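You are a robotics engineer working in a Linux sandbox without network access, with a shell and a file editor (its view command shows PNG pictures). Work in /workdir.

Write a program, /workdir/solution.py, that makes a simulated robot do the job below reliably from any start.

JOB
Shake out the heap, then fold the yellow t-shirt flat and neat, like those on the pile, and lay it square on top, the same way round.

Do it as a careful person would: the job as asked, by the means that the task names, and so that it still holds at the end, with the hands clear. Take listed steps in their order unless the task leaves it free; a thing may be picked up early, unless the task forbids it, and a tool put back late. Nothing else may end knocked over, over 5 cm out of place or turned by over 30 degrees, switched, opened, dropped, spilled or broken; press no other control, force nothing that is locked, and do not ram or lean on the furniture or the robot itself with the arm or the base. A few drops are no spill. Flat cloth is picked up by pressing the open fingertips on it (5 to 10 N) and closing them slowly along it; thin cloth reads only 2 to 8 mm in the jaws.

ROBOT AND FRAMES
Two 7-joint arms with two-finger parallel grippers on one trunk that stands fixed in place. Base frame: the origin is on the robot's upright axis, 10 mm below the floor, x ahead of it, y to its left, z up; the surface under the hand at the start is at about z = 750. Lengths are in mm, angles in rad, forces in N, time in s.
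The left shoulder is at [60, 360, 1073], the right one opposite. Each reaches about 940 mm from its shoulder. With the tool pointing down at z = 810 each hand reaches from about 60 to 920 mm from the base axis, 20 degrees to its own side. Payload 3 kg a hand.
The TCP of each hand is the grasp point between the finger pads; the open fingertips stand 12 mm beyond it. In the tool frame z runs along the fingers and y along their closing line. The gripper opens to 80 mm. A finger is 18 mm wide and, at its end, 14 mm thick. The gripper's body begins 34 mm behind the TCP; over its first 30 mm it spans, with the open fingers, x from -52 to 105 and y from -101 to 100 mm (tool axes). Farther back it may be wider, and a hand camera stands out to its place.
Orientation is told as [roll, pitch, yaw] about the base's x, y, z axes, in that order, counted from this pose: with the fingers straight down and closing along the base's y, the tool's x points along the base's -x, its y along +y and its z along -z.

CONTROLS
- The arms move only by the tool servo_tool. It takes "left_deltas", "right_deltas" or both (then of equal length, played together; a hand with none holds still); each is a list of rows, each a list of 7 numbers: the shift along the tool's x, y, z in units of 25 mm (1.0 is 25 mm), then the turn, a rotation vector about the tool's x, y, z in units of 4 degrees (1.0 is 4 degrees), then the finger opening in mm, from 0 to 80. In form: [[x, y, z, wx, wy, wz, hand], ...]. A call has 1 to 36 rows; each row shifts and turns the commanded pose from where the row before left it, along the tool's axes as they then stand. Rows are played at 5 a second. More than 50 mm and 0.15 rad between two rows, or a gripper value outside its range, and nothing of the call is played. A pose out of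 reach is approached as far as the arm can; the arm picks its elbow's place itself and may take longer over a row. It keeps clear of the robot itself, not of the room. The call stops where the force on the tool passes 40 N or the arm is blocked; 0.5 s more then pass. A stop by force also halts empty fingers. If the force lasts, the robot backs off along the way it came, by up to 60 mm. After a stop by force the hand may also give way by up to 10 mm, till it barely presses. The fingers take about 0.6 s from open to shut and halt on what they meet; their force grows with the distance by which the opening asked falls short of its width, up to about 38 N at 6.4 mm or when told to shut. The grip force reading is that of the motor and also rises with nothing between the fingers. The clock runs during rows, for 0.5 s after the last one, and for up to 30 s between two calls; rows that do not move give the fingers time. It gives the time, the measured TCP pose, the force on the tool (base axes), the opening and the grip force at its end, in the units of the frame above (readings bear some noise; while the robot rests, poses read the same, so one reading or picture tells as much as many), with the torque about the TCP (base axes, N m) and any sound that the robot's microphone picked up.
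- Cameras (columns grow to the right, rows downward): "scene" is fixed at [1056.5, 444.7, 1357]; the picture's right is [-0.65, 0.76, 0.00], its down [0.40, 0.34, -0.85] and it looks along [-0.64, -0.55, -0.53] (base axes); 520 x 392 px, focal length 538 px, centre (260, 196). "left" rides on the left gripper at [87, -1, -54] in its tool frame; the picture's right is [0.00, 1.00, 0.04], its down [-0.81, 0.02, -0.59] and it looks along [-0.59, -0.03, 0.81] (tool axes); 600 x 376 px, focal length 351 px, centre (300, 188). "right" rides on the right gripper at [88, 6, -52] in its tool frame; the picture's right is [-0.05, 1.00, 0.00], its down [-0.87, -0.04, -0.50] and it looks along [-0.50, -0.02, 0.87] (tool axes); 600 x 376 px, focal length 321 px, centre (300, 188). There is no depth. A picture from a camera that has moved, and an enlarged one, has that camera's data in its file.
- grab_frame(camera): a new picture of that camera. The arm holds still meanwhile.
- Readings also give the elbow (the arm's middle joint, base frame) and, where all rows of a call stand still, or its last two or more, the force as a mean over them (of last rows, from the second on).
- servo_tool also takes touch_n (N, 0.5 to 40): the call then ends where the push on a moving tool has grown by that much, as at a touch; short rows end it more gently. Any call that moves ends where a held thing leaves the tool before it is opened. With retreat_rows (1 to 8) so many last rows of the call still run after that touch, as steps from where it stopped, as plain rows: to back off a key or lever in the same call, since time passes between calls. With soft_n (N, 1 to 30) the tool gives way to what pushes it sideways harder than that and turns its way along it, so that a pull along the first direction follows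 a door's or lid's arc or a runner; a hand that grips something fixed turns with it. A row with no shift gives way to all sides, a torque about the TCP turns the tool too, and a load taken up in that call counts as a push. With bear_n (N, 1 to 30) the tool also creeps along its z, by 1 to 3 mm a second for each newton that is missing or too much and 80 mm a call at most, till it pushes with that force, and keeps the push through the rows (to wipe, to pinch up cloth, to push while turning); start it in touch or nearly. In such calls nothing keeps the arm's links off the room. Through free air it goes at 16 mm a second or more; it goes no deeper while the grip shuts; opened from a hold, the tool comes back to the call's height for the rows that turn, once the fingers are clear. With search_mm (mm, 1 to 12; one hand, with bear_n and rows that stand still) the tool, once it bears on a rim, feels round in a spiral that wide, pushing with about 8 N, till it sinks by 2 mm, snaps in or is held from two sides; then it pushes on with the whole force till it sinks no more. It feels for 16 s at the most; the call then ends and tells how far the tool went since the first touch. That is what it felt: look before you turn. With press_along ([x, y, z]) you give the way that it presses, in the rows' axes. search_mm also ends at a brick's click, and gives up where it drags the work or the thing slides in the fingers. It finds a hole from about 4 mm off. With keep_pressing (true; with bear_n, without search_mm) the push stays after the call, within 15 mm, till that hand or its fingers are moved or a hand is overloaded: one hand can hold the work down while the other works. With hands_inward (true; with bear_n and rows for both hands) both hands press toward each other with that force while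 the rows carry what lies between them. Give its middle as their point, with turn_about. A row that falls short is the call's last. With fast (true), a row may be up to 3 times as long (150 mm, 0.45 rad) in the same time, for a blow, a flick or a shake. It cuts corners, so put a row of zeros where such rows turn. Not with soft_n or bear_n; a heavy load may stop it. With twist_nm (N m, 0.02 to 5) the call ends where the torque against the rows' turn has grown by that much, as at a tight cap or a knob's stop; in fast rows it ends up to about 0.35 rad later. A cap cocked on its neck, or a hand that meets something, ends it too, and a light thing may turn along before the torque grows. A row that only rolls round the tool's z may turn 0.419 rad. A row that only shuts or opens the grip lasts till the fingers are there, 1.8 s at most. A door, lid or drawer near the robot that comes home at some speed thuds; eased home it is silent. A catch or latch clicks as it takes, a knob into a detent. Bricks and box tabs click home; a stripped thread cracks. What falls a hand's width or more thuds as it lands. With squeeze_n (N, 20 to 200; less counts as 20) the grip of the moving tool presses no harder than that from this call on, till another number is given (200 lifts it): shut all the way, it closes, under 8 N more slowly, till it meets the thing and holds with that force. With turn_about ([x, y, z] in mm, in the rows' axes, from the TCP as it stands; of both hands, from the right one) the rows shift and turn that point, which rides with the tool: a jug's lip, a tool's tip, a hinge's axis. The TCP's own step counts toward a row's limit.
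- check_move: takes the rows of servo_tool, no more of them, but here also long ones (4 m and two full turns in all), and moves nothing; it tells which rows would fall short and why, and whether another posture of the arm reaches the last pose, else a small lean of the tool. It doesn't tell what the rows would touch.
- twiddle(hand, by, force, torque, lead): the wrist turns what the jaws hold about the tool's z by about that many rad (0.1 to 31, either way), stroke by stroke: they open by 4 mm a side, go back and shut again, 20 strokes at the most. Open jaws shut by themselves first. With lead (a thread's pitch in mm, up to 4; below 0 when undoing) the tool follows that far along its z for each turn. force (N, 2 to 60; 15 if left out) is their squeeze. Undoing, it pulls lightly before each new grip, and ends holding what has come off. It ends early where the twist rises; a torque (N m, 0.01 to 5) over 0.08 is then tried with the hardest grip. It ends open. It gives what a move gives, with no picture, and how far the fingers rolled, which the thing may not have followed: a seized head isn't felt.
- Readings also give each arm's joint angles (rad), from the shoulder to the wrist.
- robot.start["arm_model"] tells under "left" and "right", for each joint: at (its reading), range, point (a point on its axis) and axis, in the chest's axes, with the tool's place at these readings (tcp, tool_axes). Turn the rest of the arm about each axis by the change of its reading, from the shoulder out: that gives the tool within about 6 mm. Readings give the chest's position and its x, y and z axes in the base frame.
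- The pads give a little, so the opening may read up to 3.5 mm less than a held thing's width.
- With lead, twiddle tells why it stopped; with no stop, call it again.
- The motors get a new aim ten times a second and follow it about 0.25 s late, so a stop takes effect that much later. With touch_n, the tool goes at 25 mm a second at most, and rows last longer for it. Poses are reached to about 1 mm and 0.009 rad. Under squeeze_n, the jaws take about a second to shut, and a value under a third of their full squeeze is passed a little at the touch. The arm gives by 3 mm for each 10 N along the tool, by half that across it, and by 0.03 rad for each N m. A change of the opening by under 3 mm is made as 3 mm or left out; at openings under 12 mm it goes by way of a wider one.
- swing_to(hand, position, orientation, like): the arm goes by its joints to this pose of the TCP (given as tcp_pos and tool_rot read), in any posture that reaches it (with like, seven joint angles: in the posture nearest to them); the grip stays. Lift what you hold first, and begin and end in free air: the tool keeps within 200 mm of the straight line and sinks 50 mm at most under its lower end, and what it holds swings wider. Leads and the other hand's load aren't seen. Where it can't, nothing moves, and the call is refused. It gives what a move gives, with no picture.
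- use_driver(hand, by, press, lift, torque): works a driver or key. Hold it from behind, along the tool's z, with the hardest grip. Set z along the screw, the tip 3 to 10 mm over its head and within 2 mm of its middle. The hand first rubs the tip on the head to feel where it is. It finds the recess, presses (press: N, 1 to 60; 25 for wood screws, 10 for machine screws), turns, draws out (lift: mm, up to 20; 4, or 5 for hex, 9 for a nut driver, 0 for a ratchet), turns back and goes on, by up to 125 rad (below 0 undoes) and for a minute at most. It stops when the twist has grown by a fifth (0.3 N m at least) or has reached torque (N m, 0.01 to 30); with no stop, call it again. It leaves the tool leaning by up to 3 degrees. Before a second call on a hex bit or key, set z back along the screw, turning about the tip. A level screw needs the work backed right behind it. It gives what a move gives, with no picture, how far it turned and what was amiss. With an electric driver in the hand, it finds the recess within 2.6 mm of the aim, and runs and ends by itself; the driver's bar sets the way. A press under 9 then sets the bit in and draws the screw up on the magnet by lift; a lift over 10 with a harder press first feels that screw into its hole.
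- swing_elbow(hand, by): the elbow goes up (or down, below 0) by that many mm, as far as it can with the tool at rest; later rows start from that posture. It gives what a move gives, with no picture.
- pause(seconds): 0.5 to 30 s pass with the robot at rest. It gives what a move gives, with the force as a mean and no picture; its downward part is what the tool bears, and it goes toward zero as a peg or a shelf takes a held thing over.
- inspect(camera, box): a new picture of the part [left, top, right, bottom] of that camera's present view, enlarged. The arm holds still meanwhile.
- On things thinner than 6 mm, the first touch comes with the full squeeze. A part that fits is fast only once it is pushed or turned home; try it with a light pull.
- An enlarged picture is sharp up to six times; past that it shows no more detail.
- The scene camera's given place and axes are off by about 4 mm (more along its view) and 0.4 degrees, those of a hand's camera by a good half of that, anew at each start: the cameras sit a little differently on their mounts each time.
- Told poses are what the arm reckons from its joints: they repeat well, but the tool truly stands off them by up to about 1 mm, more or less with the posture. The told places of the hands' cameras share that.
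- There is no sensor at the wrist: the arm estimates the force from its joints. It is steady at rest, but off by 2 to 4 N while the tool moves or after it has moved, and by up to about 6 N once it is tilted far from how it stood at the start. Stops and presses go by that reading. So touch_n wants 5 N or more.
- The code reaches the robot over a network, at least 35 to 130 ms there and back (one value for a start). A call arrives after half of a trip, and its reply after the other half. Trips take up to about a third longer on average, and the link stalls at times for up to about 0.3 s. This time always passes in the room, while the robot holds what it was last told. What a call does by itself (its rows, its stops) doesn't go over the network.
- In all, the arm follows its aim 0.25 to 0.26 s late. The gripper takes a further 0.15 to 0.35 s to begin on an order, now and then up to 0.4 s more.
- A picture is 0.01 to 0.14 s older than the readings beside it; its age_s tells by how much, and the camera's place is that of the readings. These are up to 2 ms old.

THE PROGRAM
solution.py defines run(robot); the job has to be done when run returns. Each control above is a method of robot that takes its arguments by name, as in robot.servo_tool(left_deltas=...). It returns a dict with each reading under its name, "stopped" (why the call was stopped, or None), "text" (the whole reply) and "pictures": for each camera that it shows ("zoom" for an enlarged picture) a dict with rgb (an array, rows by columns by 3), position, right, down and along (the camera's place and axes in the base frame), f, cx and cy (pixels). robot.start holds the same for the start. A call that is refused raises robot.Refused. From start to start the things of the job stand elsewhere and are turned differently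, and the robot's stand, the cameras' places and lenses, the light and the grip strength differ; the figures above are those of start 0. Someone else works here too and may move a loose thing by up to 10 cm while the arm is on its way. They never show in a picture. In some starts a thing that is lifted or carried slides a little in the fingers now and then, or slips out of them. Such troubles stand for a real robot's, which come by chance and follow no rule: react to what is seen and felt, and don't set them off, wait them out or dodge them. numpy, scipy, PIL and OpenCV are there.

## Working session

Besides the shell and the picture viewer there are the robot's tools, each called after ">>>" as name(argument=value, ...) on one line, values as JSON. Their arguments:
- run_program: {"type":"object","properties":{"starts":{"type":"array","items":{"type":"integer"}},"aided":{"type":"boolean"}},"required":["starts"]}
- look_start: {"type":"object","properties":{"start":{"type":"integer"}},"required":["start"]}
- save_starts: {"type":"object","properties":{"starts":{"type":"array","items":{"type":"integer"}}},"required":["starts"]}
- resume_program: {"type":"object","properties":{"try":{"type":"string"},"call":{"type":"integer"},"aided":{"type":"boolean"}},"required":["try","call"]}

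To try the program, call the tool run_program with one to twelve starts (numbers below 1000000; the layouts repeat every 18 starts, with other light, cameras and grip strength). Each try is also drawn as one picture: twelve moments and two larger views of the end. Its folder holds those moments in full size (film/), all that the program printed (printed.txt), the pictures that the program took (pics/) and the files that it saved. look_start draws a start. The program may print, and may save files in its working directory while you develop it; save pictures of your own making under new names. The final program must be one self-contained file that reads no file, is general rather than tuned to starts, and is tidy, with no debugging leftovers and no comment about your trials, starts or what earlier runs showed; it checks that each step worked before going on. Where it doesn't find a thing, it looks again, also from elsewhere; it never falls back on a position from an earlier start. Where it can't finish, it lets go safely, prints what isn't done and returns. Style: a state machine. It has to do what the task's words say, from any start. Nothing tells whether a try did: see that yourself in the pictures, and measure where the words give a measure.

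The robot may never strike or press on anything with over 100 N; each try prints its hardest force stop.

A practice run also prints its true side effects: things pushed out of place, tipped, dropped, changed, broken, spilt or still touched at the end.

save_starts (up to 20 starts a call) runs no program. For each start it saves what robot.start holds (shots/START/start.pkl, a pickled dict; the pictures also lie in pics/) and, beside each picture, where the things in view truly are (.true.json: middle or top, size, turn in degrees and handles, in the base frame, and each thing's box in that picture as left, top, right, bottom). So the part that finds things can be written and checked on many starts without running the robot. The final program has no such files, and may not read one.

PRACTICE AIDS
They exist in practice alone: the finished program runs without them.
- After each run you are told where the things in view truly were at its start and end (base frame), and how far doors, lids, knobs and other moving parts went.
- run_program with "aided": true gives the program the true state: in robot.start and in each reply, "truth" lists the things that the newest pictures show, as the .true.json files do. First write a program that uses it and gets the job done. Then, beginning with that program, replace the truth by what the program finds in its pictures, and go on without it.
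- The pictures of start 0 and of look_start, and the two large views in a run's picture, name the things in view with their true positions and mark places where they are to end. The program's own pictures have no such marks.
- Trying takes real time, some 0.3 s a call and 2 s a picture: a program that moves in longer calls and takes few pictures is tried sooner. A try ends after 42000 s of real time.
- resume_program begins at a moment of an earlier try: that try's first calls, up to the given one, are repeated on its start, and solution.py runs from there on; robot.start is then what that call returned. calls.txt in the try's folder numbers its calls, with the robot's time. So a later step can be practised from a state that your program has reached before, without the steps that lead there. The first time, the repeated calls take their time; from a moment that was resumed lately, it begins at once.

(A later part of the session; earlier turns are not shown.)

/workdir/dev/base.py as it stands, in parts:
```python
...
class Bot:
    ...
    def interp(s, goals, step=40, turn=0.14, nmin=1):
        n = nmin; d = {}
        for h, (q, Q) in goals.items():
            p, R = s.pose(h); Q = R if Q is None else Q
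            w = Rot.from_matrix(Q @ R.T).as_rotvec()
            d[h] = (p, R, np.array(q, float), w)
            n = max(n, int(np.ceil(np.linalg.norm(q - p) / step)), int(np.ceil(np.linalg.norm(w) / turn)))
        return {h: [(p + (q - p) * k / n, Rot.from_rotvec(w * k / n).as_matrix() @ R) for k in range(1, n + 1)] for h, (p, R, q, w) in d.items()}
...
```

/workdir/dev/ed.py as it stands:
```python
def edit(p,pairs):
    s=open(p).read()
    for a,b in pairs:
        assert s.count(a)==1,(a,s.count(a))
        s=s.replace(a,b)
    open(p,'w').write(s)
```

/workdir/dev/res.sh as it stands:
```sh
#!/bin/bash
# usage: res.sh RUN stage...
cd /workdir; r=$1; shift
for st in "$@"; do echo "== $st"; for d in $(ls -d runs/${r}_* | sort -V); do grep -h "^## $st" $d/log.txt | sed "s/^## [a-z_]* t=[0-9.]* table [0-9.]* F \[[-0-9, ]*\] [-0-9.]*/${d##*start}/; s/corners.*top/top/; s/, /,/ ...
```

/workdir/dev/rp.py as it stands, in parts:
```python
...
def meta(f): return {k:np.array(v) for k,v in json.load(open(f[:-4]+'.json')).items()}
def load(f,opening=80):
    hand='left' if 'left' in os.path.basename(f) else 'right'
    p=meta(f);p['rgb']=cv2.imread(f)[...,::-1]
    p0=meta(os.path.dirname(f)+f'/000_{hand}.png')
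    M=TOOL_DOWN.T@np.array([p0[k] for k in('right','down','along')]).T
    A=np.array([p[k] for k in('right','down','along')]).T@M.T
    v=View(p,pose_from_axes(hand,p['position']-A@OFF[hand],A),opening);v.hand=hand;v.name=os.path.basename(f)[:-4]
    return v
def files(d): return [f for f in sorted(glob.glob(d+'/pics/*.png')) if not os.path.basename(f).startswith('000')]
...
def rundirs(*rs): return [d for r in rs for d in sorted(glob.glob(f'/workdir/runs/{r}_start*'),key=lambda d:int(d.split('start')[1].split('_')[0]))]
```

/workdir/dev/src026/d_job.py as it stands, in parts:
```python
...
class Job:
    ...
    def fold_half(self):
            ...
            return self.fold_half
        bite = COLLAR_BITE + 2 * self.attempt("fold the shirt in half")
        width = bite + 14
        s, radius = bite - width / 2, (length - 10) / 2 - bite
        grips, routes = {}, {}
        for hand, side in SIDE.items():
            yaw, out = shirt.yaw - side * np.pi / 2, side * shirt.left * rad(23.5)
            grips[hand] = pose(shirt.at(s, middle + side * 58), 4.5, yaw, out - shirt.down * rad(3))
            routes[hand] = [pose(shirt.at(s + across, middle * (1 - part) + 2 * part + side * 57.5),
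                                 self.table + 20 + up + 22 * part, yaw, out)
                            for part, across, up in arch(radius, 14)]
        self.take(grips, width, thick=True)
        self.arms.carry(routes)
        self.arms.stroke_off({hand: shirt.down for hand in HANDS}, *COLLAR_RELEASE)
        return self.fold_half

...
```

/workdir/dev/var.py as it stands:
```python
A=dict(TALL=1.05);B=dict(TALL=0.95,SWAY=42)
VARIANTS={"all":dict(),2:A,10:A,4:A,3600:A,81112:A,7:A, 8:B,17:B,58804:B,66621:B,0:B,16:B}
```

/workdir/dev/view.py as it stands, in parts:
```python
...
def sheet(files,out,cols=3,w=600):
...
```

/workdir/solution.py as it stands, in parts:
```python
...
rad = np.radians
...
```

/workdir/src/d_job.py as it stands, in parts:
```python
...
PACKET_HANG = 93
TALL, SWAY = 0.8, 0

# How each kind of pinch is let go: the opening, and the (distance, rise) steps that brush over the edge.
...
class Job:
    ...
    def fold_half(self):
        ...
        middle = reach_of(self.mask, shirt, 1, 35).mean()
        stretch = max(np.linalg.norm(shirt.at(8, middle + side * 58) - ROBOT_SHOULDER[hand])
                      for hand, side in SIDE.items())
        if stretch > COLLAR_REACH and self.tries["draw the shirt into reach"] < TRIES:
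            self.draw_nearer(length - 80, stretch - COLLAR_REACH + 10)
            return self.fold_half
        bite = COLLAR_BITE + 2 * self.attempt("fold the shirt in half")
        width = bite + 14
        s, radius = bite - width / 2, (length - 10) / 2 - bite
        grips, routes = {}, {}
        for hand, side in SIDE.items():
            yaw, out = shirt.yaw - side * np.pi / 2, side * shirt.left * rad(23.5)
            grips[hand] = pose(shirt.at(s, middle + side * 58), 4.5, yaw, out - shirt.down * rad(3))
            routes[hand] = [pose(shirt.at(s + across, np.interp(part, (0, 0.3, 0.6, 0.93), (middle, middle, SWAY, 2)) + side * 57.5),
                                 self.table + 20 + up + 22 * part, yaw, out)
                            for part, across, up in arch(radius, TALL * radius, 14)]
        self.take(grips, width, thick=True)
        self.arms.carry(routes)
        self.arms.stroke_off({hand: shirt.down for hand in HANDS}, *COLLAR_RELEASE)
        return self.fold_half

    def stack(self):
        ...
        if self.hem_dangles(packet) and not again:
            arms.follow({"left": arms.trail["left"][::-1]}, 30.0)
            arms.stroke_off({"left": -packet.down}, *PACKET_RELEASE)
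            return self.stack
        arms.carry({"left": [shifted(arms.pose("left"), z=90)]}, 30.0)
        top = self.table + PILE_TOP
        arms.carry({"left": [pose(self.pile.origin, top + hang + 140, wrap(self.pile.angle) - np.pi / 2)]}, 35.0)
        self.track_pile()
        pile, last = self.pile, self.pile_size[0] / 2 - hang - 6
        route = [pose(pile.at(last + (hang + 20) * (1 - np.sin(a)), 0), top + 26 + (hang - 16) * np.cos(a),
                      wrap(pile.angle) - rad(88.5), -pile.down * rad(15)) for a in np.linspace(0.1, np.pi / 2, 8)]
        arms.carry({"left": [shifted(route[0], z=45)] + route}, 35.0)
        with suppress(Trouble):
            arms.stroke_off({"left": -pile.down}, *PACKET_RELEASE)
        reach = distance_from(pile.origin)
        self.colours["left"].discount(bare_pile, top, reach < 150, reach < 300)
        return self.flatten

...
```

>>> run_program(starts=[2,10,4,3600,81112,7,8,17,58804,66621,0,16], aided=true)

```text
start 2: the program ran to its end; ended at 201 s after 127 calls; force stops 0; side effects: none; picture: runs/027_start2/film.png
truly, at the start (base frame, mm): yellow t-shirt middle [678.0, 6.0, 750.0], its own corners (two of the hem, then the upper outer ends) [[892.0, -68.0, 750.0], [811.0, 189.0, 752.0], [531.0, 179.0, 751.0], [657.0, -219.0, 751.0]], the middle of its top edge [524.0, -42.0, 749.0], 100% lying open; folded blue t-shirt middle [619.0, 399.0, 784.0]; folded green t-shirt middle [619.0, 390.0, 765.0]; linen board middle [619.0, 391.0, 752.0], turned 132.0 degrees
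truly, at the end (base frame, mm): yellow t-shirt middle [620.0, 403.0, 797.0], its own corners (two of the hem, then the upper outer ends) [[583.0, 334.0, 796.0], [552.0, 384.0, 798.0], [585.0, 378.0, 800.0], [625.0, 375.0, 790.0]], the middle of its top edge [557.0, 341.0, 799.0], 32% lying open; folded blue t-shirt middle [619.0, 400.0, 778.0]; folded green t-shirt middle [619.0, 391.0, 763.0]; linen board middle [619.0, 391.0, 752.0], turned 132.0 degrees
wall 2397

start 10: the program ran to its end; ended at 232 s after 146 calls; force stops 0; side effects: none; picture: runs/027_start10/film.png
truly, at the start (base frame, mm): yellow t-shirt middle [596.0, 22.0, 738.0], its own corners (two of the hem, then the upper outer ends) [[774.0, -118.0, 737.0], [782.0, 151.0, 740.0], [515.0, 234.0, 738.0], [502.0, -184.0, 739.0]], the middle of its top edge [435.0, 27.0, 737.0], 100% lying open; folded blue t-shirt middle [632.0, 469.0, 772.0]; folded green t-shirt middle [625.0, 465.0, 753.0]; linen board middle [625.0, 466.0, 739.0], turned 64.0 degrees
truly, at the end (base frame, mm): yellow t-shirt middle [623.0, 473.0, 783.0], its own corners (two of the hem, then the upper outer ends) [[561.0, 494.0, 786.0], [618.0, 499.0, 776.0], [580.0, 464.0, 789.0], [597.0, 504.0, 783.0]], the middle of its top edge [548.0, 506.0, 773.0], 28% lying open; folded blue t-shirt middle [633.0, 469.0, 766.0]; folded green t-shirt middle [625.0, 466.0, 751.0]; linen board middle [625.0, 466.0, 739.0], turned 64.0 degrees
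wall 2846

start 4: the program ran to its end; ended at 186 s after 117 calls; force stops 0; side effects: none; picture: runs/027_start4/film.png
truly, at the start (base frame, mm): yellow t-shirt middle [632.0, 6.0, 739.0], its own corners (two of the hem, then the upper outer ends) [[850.0, -57.0, 739.0], [756.0, 196.0, 741.0], [477.0, 172.0, 740.0], [622.0, -220.0, 740.0]], the middle of its top edge [481.0, -49.0, 738.0], 100% lying open; folded blue t-shirt middle [488.0, 354.0, 773.0]; folded green t-shirt middle [485.0, 346.0, 754.0]; linen board middle [485.0, 347.0, 741.0], turned 108.0 degrees
truly, at the end (base frame, mm): yellow t-shirt middle [487.0, 352.0, 787.0], its own corners (two of the hem, then the upper outer ends) [[442.0, 320.0, 784.0], [436.0, 377.0, 786.0], [459.0, 318.0, 790.0], [444.0, 378.0, 788.0]], the middle of its top edge [434.0, 329.0, 777.0], 29% lying open; folded blue t-shirt middle [488.0, 354.0, 769.0]; folded green t-shirt middle [485.0, 346.0, 753.0]; linen board middle [485.0, 347.0, 741.0], turned 108.0 degrees
wall 2430

start 3600: the program ran to its end; ended at 223 s after 139 calls; force stops 0; side effects: none; picture: runs/027_start3600/film.png
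truly, at the start (base frame, mm): yellow t-shirt middle [601.0, 1.0, 752.0], its own corners (two of the hem, then the upper outer ends) [[742.0, -176.0, 752.0], [812.0, 84.0, 754.0], [571.0, 226.0, 753.0], [462.0, -178.0, 753.0]], the middle of its top edge [446.0, 43.0, 752.0], 100% lying open; folded blue t-shirt middle [628.0, 384.0, 787.0]; folded green t-shirt middle [621.0, 388.0, 767.0]; linen board middle [622.0, 388.0, 754.0], turned 13.0 degrees
truly, at the end (base frame, mm): yellow t-shirt middle [627.0, 392.0, 803.0], its own corners (two of the hem, then the upper outer ends) [[584.0, 458.0, 799.0], [639.0, 465.0, 802.0], [607.0, 403.0, 809.0], [633.0, 424.0, 803.0]], the middle of its top edge [612.0, 465.0, 795.0], 30% lying open; folded blue t-shirt middle [629.0, 384.0, 783.0]; linen board middle [622.0, 388.0, 754.0], turned 13.0 degrees
wall 2723

start 81112: the program ran to its end; ended at 191 s after 117 calls; force stops 0; side effects: none; picture: runs/027_start81112/film.png
truly, at the start (base frame, mm): yellow t-shirt middle [632.0, 7.0, 739.0], its own corners (two of the hem, then the upper outer ends) [[850.0, -56.0, 739.0], [756.0, 196.0, 741.0], [477.0, 172.0, 740.0], [622.0, -220.0, 740.0]], the middle of its top edge [481.0, -49.0, 738.0], 100% lying open; folded blue t-shirt middle [488.0, 354.0, 773.0]; folded green t-shirt middle [485.0, 346.0, 754.0]; linen board middle [485.0, 347.0, 741.0], turned 108.0 degrees; roller bracket middle [504.0, 265.0, 609.0], turned 69.0 degrees
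truly, at the end (base frame, mm): yellow t-shirt middle [492.0, 358.0, 787.0], its own corners (two of the hem, then the upper outer ends) [[441.0, 314.0, 792.0], [425.0, 381.0, 788.0], [475.0, 342.0, 784.0], [509.0, 347.0, 786.0]], the middle of its top edge [432.0, 338.0, 779.0], 29% lying open; folded blue t-shirt middle [488.0, 355.0, 768.0]; folded green t-shirt middle [485.0, 346.0, 753.0]; linen board middle [485.0, 347.0, 741.0], turned 108.0 degrees; roller bracket middle [504.0, 265.0, 609.0], turned 69.0 degrees
wall 2371

start 7: the program ran to its end; ended at 199 s after 116 calls; force stops 0; side effects: none; picture: runs/027_start7/film.png
truly, at the start (base frame, mm): yellow t-shirt middle [651.0, 13.0, 746.0], its own corners (two of the hem, then the upper outer ends) [[833.0, -122.0, 745.0], [833.0, 147.0, 748.0], [563.0, 222.0, 746.0], [563.0, -196.0, 746.0]], the middle of its top edge [490.0, 13.0, 745.0], 100% lying open; folded blue t-shirt middle [673.0, 436.0, 780.0]; folded green t-shirt middle [665.0, 436.0, 761.0]; linen board middle [666.0, 436.0, 747.0], turned 44.0 degrees
truly, at the end (base frame, mm): yellow t-shirt middle [669.0, 435.0, 790.0], its own corners (two of the hem, then the upper outer ends) [[615.0, 459.0, 787.0], [664.0, 493.0, 789.0], [622.0, 436.0, 796.0], [673.0, 485.0, 790.0]], the middle of its top edge [626.0, 475.0, 781.0], 30% lying open; linen board middle [666.0, 436.0, 747.0], turned 44.0 degrees
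wall 2538

start 8: the program ran to its end; ended at 185 s after 117 calls; force stops 0; side effects: none; picture: runs/027_start8/film.png
truly, at the start (base frame, mm): yellow t-shirt middle [662.0, 51.0, 750.0], its own corners (two of the hem, then the upper outer ends) [[864.0, -52.0, 749.0], [820.0, 213.0, 752.0], [543.0, 241.0, 755.0], [611.0, -170.0, 751.0]], the middle of its top edge [504.0, 24.0, 749.0], 100% lying open; folded blue t-shirt middle [582.0, 400.0, 784.0]; folded green t-shirt middle [583.0, 391.0, 765.0]; linen board middle [582.0, 392.0, 751.0], turned 134.0 degrees
truly, at the end (base frame, mm): yellow t-shirt middle [580.0, 395.0, 795.0], its own corners (two of the hem, then the upper outer ends) [[554.0, 336.0, 798.0], [521.0, 371.0, 795.0], [574.0, 350.0, 803.0], [567.0, 378.0, 787.0]], the middle of its top edge [535.0, 359.0, 785.0], 29% lying open; folded blue t-shirt middle [582.0, 400.0, 777.0]; linen board middle [582.0, 392.0, 751.0], turned 134.0 degrees
wall 2366

start 17: the program ran to its end; ended at 199 s after 128 calls; force stops 0; side effects: none; picture: runs/027_start17/film.png
truly, at the start (base frame, mm): yellow t-shirt middle [485.0, 33.0, 741.0], its own corners (two of the hem, then the upper outer ends) [[665.0, -104.0, 741.0], [669.0, 165.0, 743.0], [400.0, 244.0, 742.0], [394.0, -174.0, 742.0]], the middle of its top edge [324.0, 36.0, 740.0], 100% lying open; folded blue t-shirt middle [500.0, 427.0, 775.0]; folded green t-shirt middle [501.0, 418.0, 756.0]; linen board middle [500.0, 419.0, 743.0], turned 136.0 degrees
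truly, at the end (base frame, mm): yellow t-shirt middle [499.0, 428.0, 791.0], its own corners (two of the hem, then the upper outer ends) [[483.0, 364.0, 787.0], [436.0, 413.0, 789.0], [497.0, 377.0, 792.0], [460.0, 424.0, 785.0]], the middle of its top edge [445.0, 373.0, 783.0], 30% lying open; folded blue t-shirt middle [500.0, 428.0, 771.0]; folded green t-shirt middle [501.0, 419.0, 755.0]; linen board middle [500.0, 419.0, 743.0], turned 136.0 degrees
TROUBLE fold_right the left hand does not hold the cloth
wall 2398

start 58804: the program ran to its end; ended at 192 s after 124 calls; force stops 0; side effects: none; picture: runs/027_start58804/film.png
truly, at the start (base frame, mm): yellow t-shirt middle [564.0, 2.0, 740.0], its own corners (two of the hem, then the upper outer ends) [[765.0, -102.0, 740.0], [722.0, 164.0, 742.0], [444.0, 194.0, 741.0], [511.0, -219.0, 741.0]], the middle of its top edge [405.0, -24.0, 739.0], 100% lying open; folded blue t-shirt middle [530.0, 425.0, 774.0]; folded green t-shirt middle [522.0, 421.0, 755.0]; linen board middle [523.0, 421.0, 742.0], turned 72.0 degrees
truly, at the end (base frame, mm): yellow t-shirt middle [530.0, 419.0, 785.0], its own corners (two of the hem, then the upper outer ends) [[470.0, 434.0, 783.0], [494.0, 470.0, 785.0], [503.0, 407.0, 795.0], [497.0, 431.0, 782.0]], the middle of its top edge [464.0, 436.0, 778.0], 27% lying open; folded blue t-shirt middle [530.0, 425.0, 768.0]; folded green t-shirt middle [522.0, 421.0, 753.0]; linen board middle [523.0, 421.0, 742.0], turned 72.0 degrees
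wall 2399

start 66621: the program ran to its end; ended at 198 s after 117 calls; force stops 0; side effects: none; picture: runs/027_start66621/film.png
truly, at the start (base frame, mm): yellow t-shirt middle [556.0, 27.0, 734.0], its own corners (two of the hem, then the upper outer ends) [[769.0, -51.0, 734.0], [692.0, 208.0, 736.0], [413.0, 203.0, 735.0], [531.0, -198.0, 735.0]], the middle of its top edge [402.0, -19.0, 733.0], 100% lying open; folded blue t-shirt middle [505.0, 402.0, 768.0]; folded green t-shirt middle [504.0, 394.0, 749.0]; linen board middle [503.0, 395.0, 736.0], turned 119.0 degrees
truly, at the end (base frame, mm): yellow t-shirt middle [510.0, 407.0, 783.0], its own corners (two of the hem, then the upper outer ends) [[459.0, 338.0, 782.0], [424.0, 390.0, 781.0], [473.0, 403.0, 776.0], [531.0, 405.0, 776.0]], the middle of its top edge [442.0, 361.0, 778.0], 29% lying open; linen board middle [503.0, 395.0, 736.0], turned 119.0 degrees
wall 2539

start 0: the program ran to its end; ended at 190 s after 117 calls; force stops 0; side effects: none; picture: runs/027_start0/film.png
truly, at the start (base frame, mm): yellow t-shirt middle [601.0, 2.0, 752.0], its own corners (two of the hem, then the upper outer ends) [[742.0, -176.0, 752.0], [812.0, 84.0, 754.0], [571.0, 226.0, 753.0], [462.0, -177.0, 753.0]], the middle of its top edge [446.0, 44.0, 752.0], 100% lying open; folded blue t-shirt middle [628.0, 384.0, 787.0]; folded green t-shirt middle [621.0, 388.0, 767.0]; linen board middle [622.0, 388.0, 754.0], turned 13.0 degrees
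truly, at the end (base frame, mm): yellow t-shirt middle [629.0, 391.0, 800.0], its own corners (two of the hem, then the upper outer ends) [[590.0, 445.0, 799.0], [645.0, 452.0, 800.0], [592.0, 432.0, 805.0], [632.0, 426.0, 799.0]], the middle of its top edge [615.0, 478.0, 790.0], 31% lying open; linen board middle [622.0, 388.0, 754.0], turned 13.0 degrees
wall 2494

start 16: the program ran to its end; ended at 209 s after 118 calls; force stops 0; side effects: none; picture: runs/027_start16/film.png
truly, at the start (base frame, mm): yellow t-shirt middle [564.0, 2.0, 740.0], its own corners (two of the hem, then the upper outer ends) [[765.0, -102.0, 740.0], [722.0, 164.0, 742.0], [444.0, 194.0, 741.0], [511.0, -219.0, 741.0]], the middle of its top edge [405.0, -24.0, 739.0], 100% lying open; folded blue t-shirt middle [530.0, 425.0, 774.0]; folded green t-shirt middle [522.0, 420.0, 755.0]; linen board middle [523.0, 421.0, 742.0], turned 72.0 degrees
truly, at the end (base frame, mm): yellow t-shirt middle [533.0, 423.0, 788.0], its own corners (two of the hem, then the upper outer ends) [[458.0, 424.0, 789.0], [477.0, 474.0, 787.0], [494.0, 399.0, 789.0], [529.0, 442.0, 784.0]], the middle of its top edge [459.0, 452.0, 779.0], 29% lying open; linen board middle [523.0, 421.0, 742.0], turned 72.0 degrees
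wall 2565
```

```bash
cd /workdir && dev/res.sh 027 packet check | sed 's/rect.*|//'; grep -c "hem True" runs/027_*/log.txt | grep -v ':0'; python3 dev/fin.py 027
```

```text
== packet
0  neck -43,7,47 own -63,-23,12 -60,29,10 -51,-24,17 -37,12,6 top 64
2  neck -62,-3,37 own -64,-28,18 -56,30,10 -40,5,5 -11,-23,7 top 49
4  neck -81,-13,1 own -40,-22,8 -39,30,9 -15,-24,13 -24,32,10 top 31
7  neck -79,-8,-11 own -48,-29,9 -42,32,9 -24,-35,14 -30,31,11 top 32
8  neck -78,3,3 own -55,-25,13 -55,23,13 -25,-27,18 -15,-2,5 top 36
10  neck -39,-9,46 own -65,-16,10 -59,32,14 -31,-32,14 -41,9,4 top 58
10  neck -58,6,46 own -60,-14,28 -15,16,4 -32,-31,20 -36,12,18 top 54
16  neck -80,9,9 own -60,-29,12 -56,25,12 -17,-33,16 -4,13,8 top 44
17  neck -77,4,1 own -44,-25,8 -45,37,8 -27,-26,14 -18,27,8 top 36
3600  neck -80,0,12 own -75,-28,13 -71,23,12 -5,-14,24 -33,7,3 top 35
3600  neck -58,-7,12 own -77,-30,19 -65,18,14 -9,-16,18 -29,10,10 top 43
58804  neck -72,-24,8 own -53,-14,14 -54,30,7 -13,-20,24 -30,-1,5 top 38
66621  neck -78,2,9 own -70,-32,12 -71,33,15 -25,17,5 22,-14,5 top 41
81112  neck -83,-5,5 own -64,-34,11 -54,43,10 -20,-15,4 5,-21,6 top 37
== check
0  neck -94,11,40 own -68,-21,49 -62,34,50 -55,-22,55 -40,16,49 top 68
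2  neck -81,-1,51 own -67,-24,48 -56,34,50 -36,8,52 -8,-22,42 top 68
4  neck -57,-9,40 own -52,-20,47 -40,36,49 -36,-27,53 -32,35,51 top 69
7  neck -60,-4,38 own -56,-23,44 -46,36,46 -34,-34,53 -34,36,47 top 66
8  neck -61,6,38 own -64,-24,51 -63,24,48 -40,-28,56 -25,-3,40 top 66
10  neck -92,-3,38 own -75,-9,50 -26,20,40 -45,-28,54 -47,16,48 top 66
16  neck -75,6,42 own -67,-21,52 -65,32,50 -25,-34,52 -5,18,47 top 71
17  neck -75,5,44 own -56,-29,48 -52,39,50 -37,-30,53 -28,29,46 top 72
3600  neck -82,3,44 own -82,-26,48 -76,29,51 -23,-16,58 -38,14,52 top 71
58804  neck -65,-10,40 own -58,-10,45 -47,32,47 -19,-26,57 -32,-5,44 top 67
66621  neck -76,-3,47 own -73,-32,51 -77,31,50 -28,18,45 23,-9,45 top 69
81112  neck -60,2,42 own -59,-24,55 -53,45,51 -18,-8,47 16,-14,49 top 70
runs/027_start10/log.txt:1
runs/027_start3600/log.txt:1
      0 pile 170x158 packet 152x168 o5 final 170x165 o3 collar -11 fold -11 side +0 ang -0.3 off 12
      2 pile 171x161 packet 160x178 o3 final 172x175 o5 collar -5 fold -4 side +4 ang -3.4 off 16
      4 pile 170x158 packet 178x152 o1 final 186x148 o4 collar -6 fold +10 side -0 ang -4.6 off 15
      7 pile 168x158 packet 177x160 o3 final 170x154 o2 collar -8 fold -6 side -5 ang -1.8 off 11
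      8 pile 166x155 packet 167x160 o3 final 157x156 o4 collar -2 fold -12 side +0 ang -2.3 off 15
     10 pile 167x156 packet 156x149 o18 final 159x147 o4 collar -8 fold -17 side -0 ang -3.2 off 21
     16 pile 172x159 packet 176x164 o5 final 174x164 o5 collar -5 fold -3 side +0 ang -0.6 off 5
     17 pile 169x157 packet 177x167 o2 final 174x164 o4 collar -8 fold -3 side +1 ang +1.8 off 11
   3600 pile 168x157 packet 160x165 o3 final 161x161 o5 collar -8 fold -16 side +2 ang -2.0 off 19
  58804 pile 167x156 packet 163x149 o7 final 162x144 o2 collar +1 fold -5 side +0 ang -8.4 off 19
  66621 pile 168x156 packet 163x167 o5 final 164x165 o5 collar +1 fold -4 side +2 ang +2.0 off 9
  81112 pile 172x160 packet 170x168 o4 final 168x159 o4 collar +1 fold -4 side +7 ang -2.8 off 11
mean [-4.9 -6.2  0.9 -2.1] sd [3.9 6.8 2.7 2.7]
```

View /workdir/pics/sheet.png

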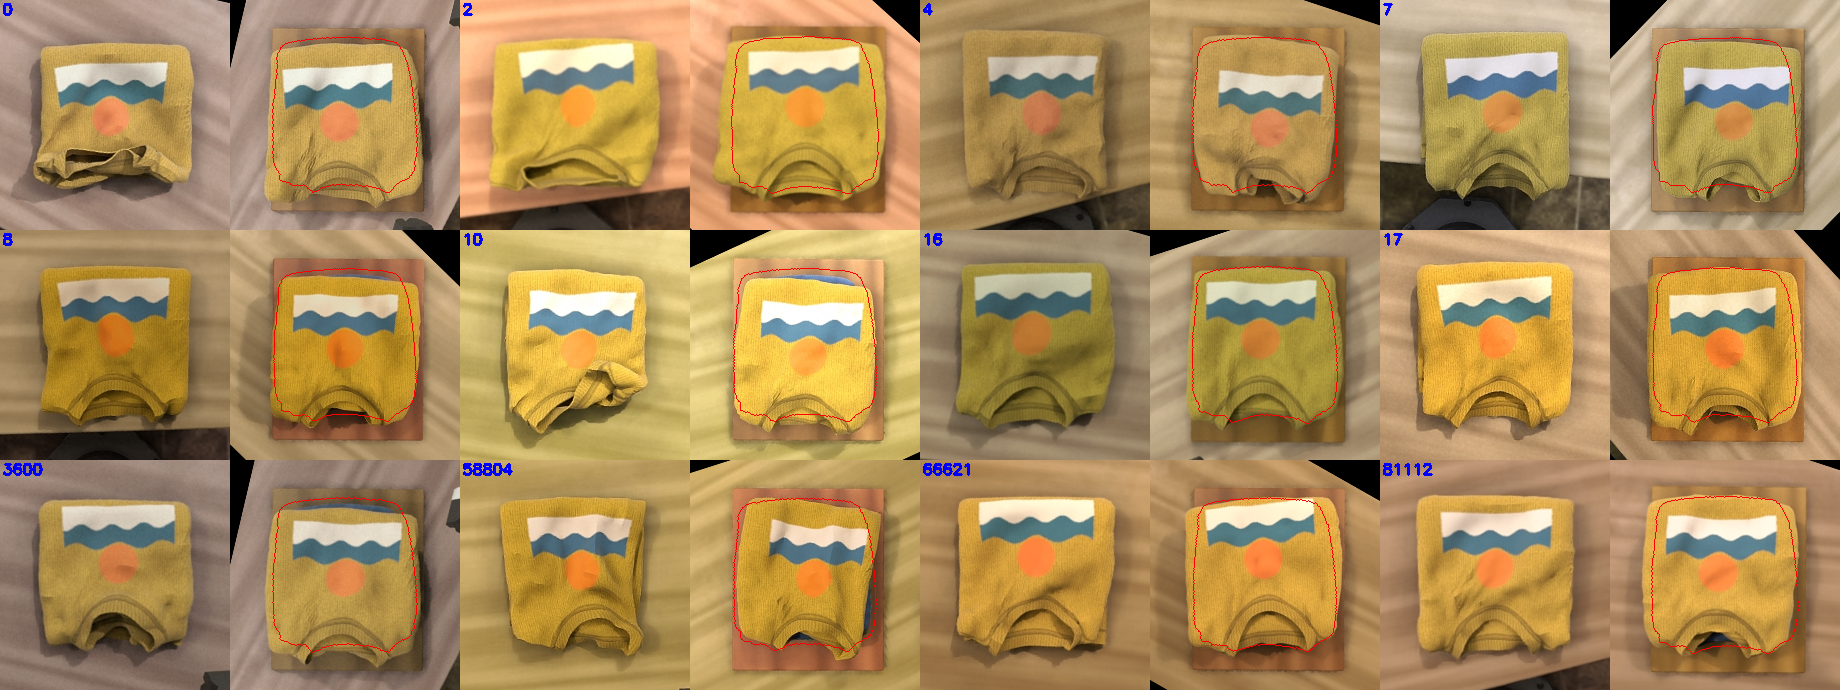

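```bash
cd /workdir && cat > dev/hem2.py <<'E'
import sys;sys.path.insert(0,'dev')
from rp import *
ims=[]
for a in sys.argv[1:]:
  for d in (['runs/'+a.replace('_','_start')] if '_' in a else rundirs(a)):
    fs=files(d);z=meta(fs[2])['position'][2]-450
    for f in fs:
        if 'right' in f and abs(meta(f)['position'][2]-z-260)<8 and meta(f)['along'][1]>.7:
            im=cv2.imread(f)[60:300,150:450].copy();cv2.putText(im,d.split('/')[-1].replace('start',''),(4,20),0,.6,(255,0,0),2);ims.append(im)
sheet(ims,'pics/sheet.png',6,270)
E
python3 dev/hem2.py 025_3600 025_45033 027_3600 027_10 027_4 027_7 027_17 027_58804
```

```text
(no output)
```

View /workdir/pics/sheet.png

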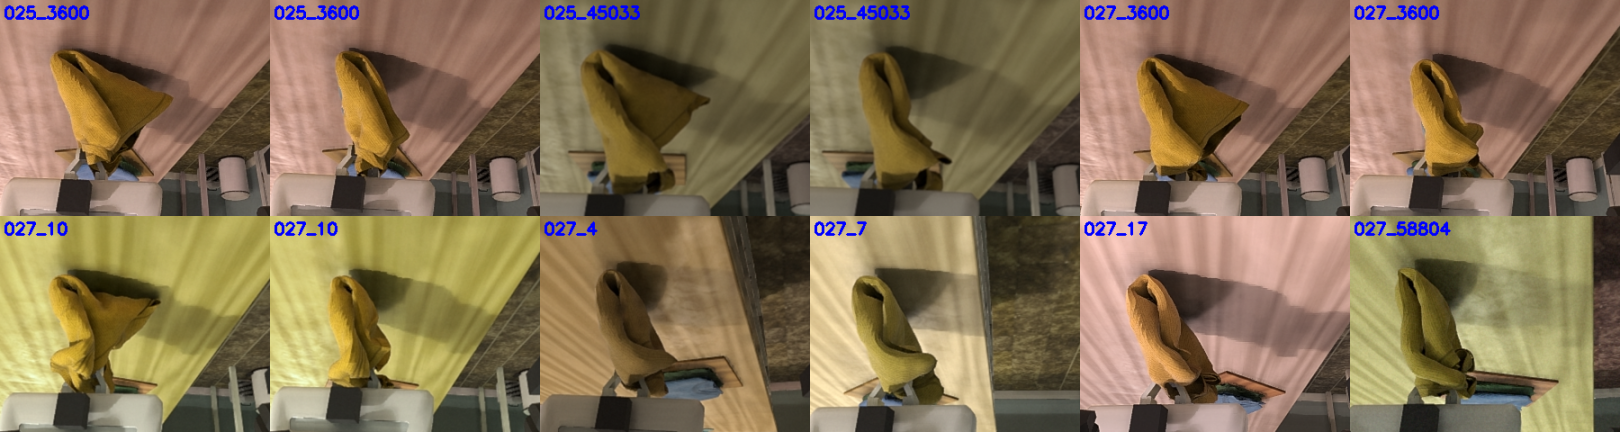

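```bash
cd /workdir && python3 - <<'E'
import sys;sys.path.insert(0,'dev')
from ed import edit
edit('src/d_job.py',[('TALL * radius','1.05 * radius'),
('np.interp(part, (0, 0.3, 0.6, 0.93), (middle, middle, SWAY, 2)) + side * 57.5','middle * (1 - part) + 2 * part + side * 57.5'),
('TALL, SWAY = 0.8, 0\n',''),('(length - 10) / 2 - bite','(length - 19) / 2 - bite'),
('- hang - 6','- hang - 3'),('rad(88.5)','rad(87.5)')])
E
echo 'VARIANTS={"all":dict()}' > dev/var.py; dev/build.sh; python3 dev/mock2.py 0 2>&1 | tail -2 | cut -c1-150; dev/build.sh final; cp -r src dev/src028; awk 'length>120{print FILENAME": "FNR": "length}' solution.py
```

```text
1114 solution.py
## check t=163.3 table 750.0 F [626, 383] 283.4 rect [0, 0] 0.2 size [170, 156] over 0 
wall 3
1004 solution.py
```

>>> run_program(starts=[101017,222018,333009,410014,505505,612017,700007,810002,900007,150012,260014,370006])

```text
start 101017: the program ran to its end; ended at 190 s after 119 calls; force stops 0; side effects: none; picture: runs/028_start101017/film.png
truly, at the start (base frame, mm): yellow t-shirt middle [677.0, 28.0, 736.0], its own corners (two of the hem, then the upper outer ends) [[817.0, -150.0, 736.0], [888.0, 109.0, 738.0], [648.0, 252.0, 737.0], [537.0, -151.0, 737.0]], the middle of its top edge [522.0, 70.0, 735.0], 100% lying open; folded blue t-shirt middle [748.0, 480.0, 770.0]; folded green t-shirt middle [740.0, 477.0, 751.0]; linen board middle [741.0, 478.0, 738.0], turned 64.0 degrees
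truly, at the end (base frame, mm): yellow t-shirt middle [760.0, 472.0, 784.0], its own corners (two of the hem, then the upper outer ends) [[678.0, 477.0, 781.0], [704.0, 536.0, 779.0], [726.0, 455.0, 785.0], [757.0, 487.0, 778.0]], the middle of its top edge [690.0, 508.0, 776.0], 28% lying open; folded blue t-shirt middle [749.0, 480.0, 765.0]; folded green t-shirt middle [741.0, 477.0, 750.0]; linen board middle [741.0, 478.0, 738.0], turned 64.0 degrees
Done: the shirt measures 167 x 157 mm and lies within 14 mm of the pile's edges.

start 222018: the program ran to its end; ended at 198 s after 128 calls; force stops 0; side effects: none; picture: runs/028_start222018/film.png
truly, at the start (base frame, mm): yellow t-shirt middle [688.0, 3.0, 752.0], its own corners (two of the hem, then the upper outer ends) [[861.0, -142.0, 752.0], [877.0, 126.0, 755.0], [612.0, 217.0, 753.0], [588.0, -201.0, 753.0]], the middle of its top edge [527.0, 12.0, 752.0], 100% lying open; folded blue t-shirt middle [646.0, 403.0, 787.0]; folded green t-shirt middle [638.0, 400.0, 767.0]; linen board middle [639.0, 401.0, 754.0], turned 58.0 degrees
truly, at the end (base frame, mm): yellow t-shirt middle [644.0, 404.0, 800.0], its own corners (two of the hem, then the upper outer ends) [[569.0, 420.0, 797.0], [608.0, 467.0, 798.0], [605.0, 392.0, 804.0], [633.0, 453.0, 794.0]], the middle of its top edge [568.0, 442.0, 796.0], 29% lying open; linen board middle [639.0, 401.0, 754.0], turned 58.0 degrees
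Done: the shirt measures 173 x 159 mm and lies within 9 mm of the pile's edges.

start 333009: the program ran to its end; ended at 177 s after 117 calls; force stops 0; side effects: none; picture: runs/028_start333009/film.png
truly, at the start (base frame, mm): yellow t-shirt middle [660.0, 36.0, 737.0], its own corners (two of the hem, then the upper outer ends) [[841.0, -101.0, 737.0], [844.0, 168.0, 739.0], [575.0, 246.0, 738.0], [570.0, -172.0, 738.0]], the middle of its top edge [499.0, 37.0, 737.0], 100% lying open; folded blue t-shirt middle [565.0, 433.0, 772.0]; folded green t-shirt middle [564.0, 424.0, 752.0]; linen board middle [564.0, 425.0, 739.0], turned 126.0 degrees
truly, at the end (base frame, mm): yellow t-shirt middle [569.0, 428.0, 785.0], its own corners (two of the hem, then the upper outer ends) [[526.0, 367.0, 784.0], [505.0, 420.0, 789.0], [557.0, 395.0, 792.0], [541.0, 405.0, 784.0]], the middle of its top edge [507.0, 388.0, 778.0], 29% lying open; folded blue t-shirt middle [565.0, 433.0, 766.0]; folded green t-shirt middle [564.0, 424.0, 751.0]; linen board middle [564.0, 425.0, 739.0], turned 126.0 degrees
Done: the shirt measures 165 x 155 mm and lies within 14 mm of the pile's edges.

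start 410014: the program ran to its end; ended at 192 s after 118 calls; force stops 0; side effects: none; picture: runs/028_start410014/film.png
truly, at the start (base frame, mm): yellow t-shirt middle [596.0, 22.0, 738.0], its own corners (two of the hem, then the upper outer ends) [[774.0, -118.0, 737.0], [782.0, 151.0, 740.0], [515.0, 234.0, 738.0], [502.0, -184.0, 739.0]], the middle of its top edge [435.0, 27.0, 737.0], 100% lying open; folded blue t-shirt middle [632.0, 469.0, 772.0]; folded green t-shirt middle [625.0, 465.0, 753.0]; linen board middle [625.0, 466.0, 739.0], turned 64.0 degrees
truly, at the end (base frame, mm): yellow t-shirt middle [633.0, 465.0, 786.0], its own corners (two of the hem, then the upper outer ends) [[560.0, 466.0, 783.0], [590.0, 520.0, 786.0], [592.0, 445.0, 787.0], [617.0, 515.0, 785.0]], the middle of its top edge [549.0, 494.0, 786.0], 29% lying open; linen board middle [625.0, 466.0, 739.0], turned 64.0 degrees
Done: the shirt measures 173 x 155 mm and lies within 8 mm of the pile's edges.

start 505505: the program ran to its end; ended at 208 s after 118 calls; force stops 0; side effects: none; picture: runs/028_start505505/film.png
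truly, at the start (base frame, mm): yellow t-shirt middle [512.0, -13.0, 745.0], its own corners (two of the hem, then the upper outer ends) [[683.0, -162.0, 745.0], [704.0, 107.0, 748.0], [441.0, 202.0, 746.0], [408.0, -215.0, 746.0]], the middle of its top edge [352.0, 0.0, 745.0], 100% lying open; folded blue t-shirt middle [501.0, 416.0, 780.0]; folded green t-shirt middle [494.0, 411.0, 761.0]; linen board middle [495.0, 412.0, 747.0], turned 80.0 degrees
truly, at the end (base frame, mm): yellow t-shirt middle [502.0, 412.0, 791.0], its own corners (two of the hem, then the upper outer ends) [[431.0, 397.0, 791.0], [448.0, 457.0, 789.0], [475.0, 383.0, 800.0], [441.0, 397.0, 792.0]], the middle of its top edge [434.0, 435.0, 783.0], 27% lying open; folded blue t-shirt middle [501.0, 416.0, 773.0]; folded green t-shirt middle [494.0, 411.0, 758.0]; linen board middle [495.0, 412.0, 747.0], turned 80.0 degrees
Done: the shirt measures 163 x 146 mm and lies within 8 mm of the pile's edges.

start 612017: the program ran to its end; ended at 186 s after 117 calls; force stops 0; side effects: none; picture: runs/028_start612017/film.png
truly, at the start (base frame, mm): yellow t-shirt middle [485.0, 33.0, 741.0], its own corners (two of the hem, then the upper outer ends) [[665.0, -104.0, 741.0], [669.0, 165.0, 743.0], [400.0, 244.0, 742.0], [394.0, -174.0, 742.0]], the middle of its top edge [324.0, 36.0, 740.0], 100% lying open; folded blue t-shirt middle [500.0, 427.0, 775.0]; folded green t-shirt middle [501.0, 418.0, 756.0]; linen board middle [500.0, 419.0, 743.0], turned 136.0 degrees
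truly, at the end (base frame, mm): yellow t-shirt middle [504.0, 427.0, 789.0], its own corners (two of the hem, then the upper outer ends) [[480.0, 356.0, 788.0], [421.0, 432.0, 783.0], [485.0, 378.0, 792.0], [479.0, 401.0, 783.0]], the middle of its top edge [440.0, 372.0, 798.0], 29% lying open; folded blue t-shirt middle [500.0, 427.0, 770.0]; folded green t-shirt middle [501.0, 418.0, 754.0]; linen board middle [500.0, 419.0, 743.0], turned 136.0 degrees
Done: the shirt measures 162 x 164 mm and lies within 9 mm of the pile's edges.

start 700007: the program ran to its end; ended at 195 s after 124 calls; force stops 0; side effects: none; picture: runs/028_start700007/film.png
truly, at the start (base frame, mm): yellow t-shirt middle [619.0, 15.0, 749.0], its own corners (two of the hem, then the upper outer ends) [[783.0, -142.0, 749.0], [817.0, 125.0, 751.0], [559.0, 234.0, 750.0], [506.0, -181.0, 750.0]], the middle of its top edge [460.0, 36.0, 749.0], 100% lying open; folded blue t-shirt middle [664.0, 372.0, 784.0]; folded green t-shirt middle [656.0, 371.0, 764.0]; linen board middle [656.0, 372.0, 751.0], turned 48.0 degrees
truly, at the end (base frame, mm): yellow t-shirt middle [659.0, 371.0, 797.0], its own corners (two of the hem, then the upper outer ends) [[586.0, 395.0, 795.0], [633.0, 439.0, 793.0], [636.0, 389.0, 799.0], [632.0, 388.0, 792.0]], the middle of its top edge [601.0, 412.0, 790.0], 30% lying open; folded blue t-shirt middle [664.0, 372.0, 778.0]; folded green t-shirt middle [656.0, 371.0, 763.0]; linen board middle [656.0, 372.0, 751.0], turned 48.0 degrees
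Done: the shirt measures 160 x 158 mm and lies within 11 mm of the pile's edges.

start 810002: the program ran to its end; ended at 195 s after 117 calls; force stops 0; side effects: none; picture: runs/028_start810002/film.png
truly, at the start (base frame, mm): yellow t-shirt middle [678.0, 6.0, 750.0], its own corners (two of the hem, then the upper outer ends) [[892.0, -68.0, 750.0], [811.0, 189.0, 752.0], [531.0, 179.0, 751.0], [657.0, -219.0, 751.0]], the middle of its top edge [524.0, -42.0, 749.0], 100% lying open; folded blue t-shirt middle [619.0, 399.0, 784.0]; folded green t-shirt middle [619.0, 390.0, 765.0]; linen board middle [619.0, 391.0, 752.0], turned 132.0 degrees
truly, at the end (base frame, mm): yellow t-shirt middle [625.0, 398.0, 799.0], its own corners (two of the hem, then the upper outer ends) [[588.0, 331.0, 800.0], [541.0, 387.0, 800.0], [625.0, 356.0, 803.0], [576.0, 408.0, 797.0]], the middle of its top edge [570.0, 341.0, 792.0], 29% lying open; folded blue t-shirt middle [619.0, 399.0, 780.0]; folded green t-shirt middle [619.0, 390.0, 764.0]; linen board middle [619.0, 391.0, 752.0], turned 132.0 degrees
Done: the shirt measures 170 x 155 mm and lies within 7 mm of the pile's edges.

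start 900007: the program ran to its end; ended at 206 s after 118 calls; force stops 0; side effects: none; picture: runs/028_start900007/film.png
truly, at the start (base frame, mm): yellow t-shirt middle [651.0, 13.0, 746.0], its own corners (two of the hem, then the upper outer ends) [[833.0, -122.0, 745.0], [833.0, 147.0, 748.0], [563.0, 222.0, 746.0], [563.0, -196.0, 746.0]], the middle of its top edge [490.0, 13.0, 745.0], 100% lying open; folded blue t-shirt middle [673.0, 436.0, 780.0]; folded green t-shirt middle [665.0, 436.0, 761.0]; linen board middle [666.0, 436.0, 747.0], turned 44.0 degrees
truly, at the end (base frame, mm): yellow t-shirt middle [673.0, 432.0, 792.0], its own corners (two of the hem, then the upper outer ends) [[600.0, 456.0, 790.0], [663.0, 515.0, 786.0], [635.0, 423.0, 795.0], [673.0, 479.0, 792.0]], the middle of its top edge [614.0, 483.0, 787.0], 29% lying open; folded blue t-shirt middle [674.0, 436.0, 774.0]; folded green t-shirt middle [665.0, 436.0, 759.0]; linen board middle [666.0, 436.0, 747.0], turned 44.0 degrees
Done: the shirt measures 167 x 160 mm and lies within 5 mm of the pile's edges.

start 150012: the program ran to its end; ended at 182 s after 117 calls; force stops 0; side effects: none; picture: runs/028_start150012/film.png
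truly, at the start (base frame, mm): yellow t-shirt middle [601.0, 2.0, 752.0], its own corners (two of the hem, then the upper outer ends) [[742.0, -176.0, 752.0], [812.0, 84.0, 754.0], [571.0, 226.0, 753.0], [462.0, -177.0, 753.0]], the middle of its top edge [446.0, 44.0, 752.0], 100% lying open; folded blue t-shirt middle [628.0, 384.0, 787.0]; folded green t-shirt middle [621.0, 388.0, 767.0]; linen board middle [622.0, 388.0, 754.0], turned 13.0 degrees
truly, at the end (base frame, mm): yellow t-shirt middle [635.0, 350.0, 797.0], its own corners (two of the hem, then the upper outer ends) [[579.0, 441.0, 801.0], [647.0, 459.0, 807.0], [696.0, 376.0, 798.0], [612.0, 360.0, 791.0]], the middle of its top edge [619.0, 417.0, 806.0], 31% lying open; folded blue t-shirt middle [629.0, 384.0, 780.0]; folded green t-shirt middle [621.0, 388.0, 765.0]; linen board middle [622.0, 388.0, 754.0], turned 13.0 degrees
Done: the shirt measures 158 x 168 mm and lies within 18 mm of the pile's edges.

start 260014: the program ran to its end; ended at 178 s after 117 calls; force stops 0; side effects: none; picture: runs/028_start260014/film.png
truly, at the start (base frame, mm): yellow t-shirt middle [632.0, 6.0, 739.0], its own corners (two of the hem, then the upper outer ends) [[850.0, -57.0, 739.0], [756.0, 196.0, 741.0], [477.0, 172.0, 740.0], [622.0, -220.0, 740.0]], the middle of its top edge [481.0, -49.0, 738.0], 100% lying open; folded blue t-shirt middle [488.0, 354.0, 773.0]; folded green t-shirt middle [485.0, 346.0, 754.0]; linen board middle [485.0, 347.0, 741.0], turned 108.0 degrees
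truly, at the end (base frame, mm): yellow t-shirt middle [507.0, 360.0, 789.0], its own corners (two of the hem, then the upper outer ends) [[425.0, 310.0, 795.0], [421.0, 363.0, 793.0], [486.0, 335.0, 784.0], [520.0, 312.0, 786.0]], the middle of its top edge [439.0, 334.0, 798.0], 29% lying open; folded blue t-shirt middle [488.0, 354.0, 770.0]; folded green t-shirt middle [485.0, 346.0, 753.0]; linen board middle [485.0, 347.0, 741.0], turned 108.0 degrees
Done: the shirt measures 158 x 169 mm and lies within 18 mm of the pile's edges.

start 370006: the program ran to its end; ended at 191 s after 117 calls; force stops 0; side effects: none; picture: runs/028_start370006/film.png
truly, at the start (base frame, mm): yellow t-shirt middle [564.0, 2.0, 740.0], its own corners (two of the hem, then the upper outer ends) [[765.0, -102.0, 740.0], [722.0, 164.0, 742.0], [444.0, 194.0, 741.0], [511.0, -219.0, 741.0]], the middle of its top edge [405.0, -24.0, 739.0], 100% lying open; folded blue t-shirt middle [530.0, 425.0, 774.0]; folded green t-shirt middle [522.0, 421.0, 755.0]; linen board middle [523.0, 421.0, 742.0], turned 72.0 degrees
truly, at the end (base frame, mm): yellow t-shirt middle [532.0, 426.0, 788.0], its own corners (two of the hem, then the upper outer ends) [[458.0, 419.0, 787.0], [468.0, 476.0, 787.0], [507.0, 428.0, 783.0], [507.0, 369.0, 783.0]], the middle of its top edge [455.0, 444.0, 783.0], 30% lying open; folded blue t-shirt middle [530.0, 425.0, 769.0]; folded green t-shirt middle [522.0, 421.0, 754.0]; linen board middle [523.0, 421.0, 742.0], turned 72.0 degrees
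Done: the shirt measures 165 x 165 mm and lies within 14 mm of the pile's edges.
```

```bash
cd /workdir && python3 dev/fin.py 028
```

```text
 101017 pile 171x160 packet 160x157 o2 final 167x157 o3 collar +10 fold +6 side -1 ang -2.2 off 13
 150012 pile 171x159 packet 176x171 o8 final 158x167 o13 collar +18 fold +5 side +1 ang +0.1 off 18
 222018 pile 171x159 packet 169x160 o9 final 173x159 o3 collar -9 fold -7 side +0 ang -0.5 off 9
 260014 pile 172x159 packet 165x169 o12 final 158x169 o11 collar +13 fold -1 side +4 ang -3.0 off 18
 333009 pile 170x158 packet 167x155 o5 final 165x155 o3 collar -3 fold -8 side -2 ang -3.8 off 13
 370006 pile 170x158 packet 164x168 o3 final 165x165 o4 collar -2 fold -8 side +2 ang +4.4 off 14
 410014 pile 169x157 packet 165x157 o9 final 173x155 o5 collar -8 fold -4 side -3 ang +0.5 off 8
 505505 pile 167x155 packet 146x148 o2 final 163x146 o2 collar -0 fold -4 side +1 ang -2.2 off 8
 612017 pile 169x157 packet 151x166 o2 final 162x162 o14 collar +5 fold -3 side -1 ang -3.3 off 10
 700007 pile 169x157 packet 155x161 o2 final 160x158 o5 collar -1 fold -10 side -0 ang -0.1 off 10
 810002 pile 169x158 packet 167x156 o5 final 170x155 o4 collar -3 fold -2 side -1 ang -2.8 off 7
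 900007 pile 173x160 packet 176x163 o2 final 167x159 o3 collar +2 fold -4 side -1 ang +0.6 off 5
mean [ 1.9 -3.2 -0.2 -1. ] sd [7.9 4.8 1.8 2.2]
```

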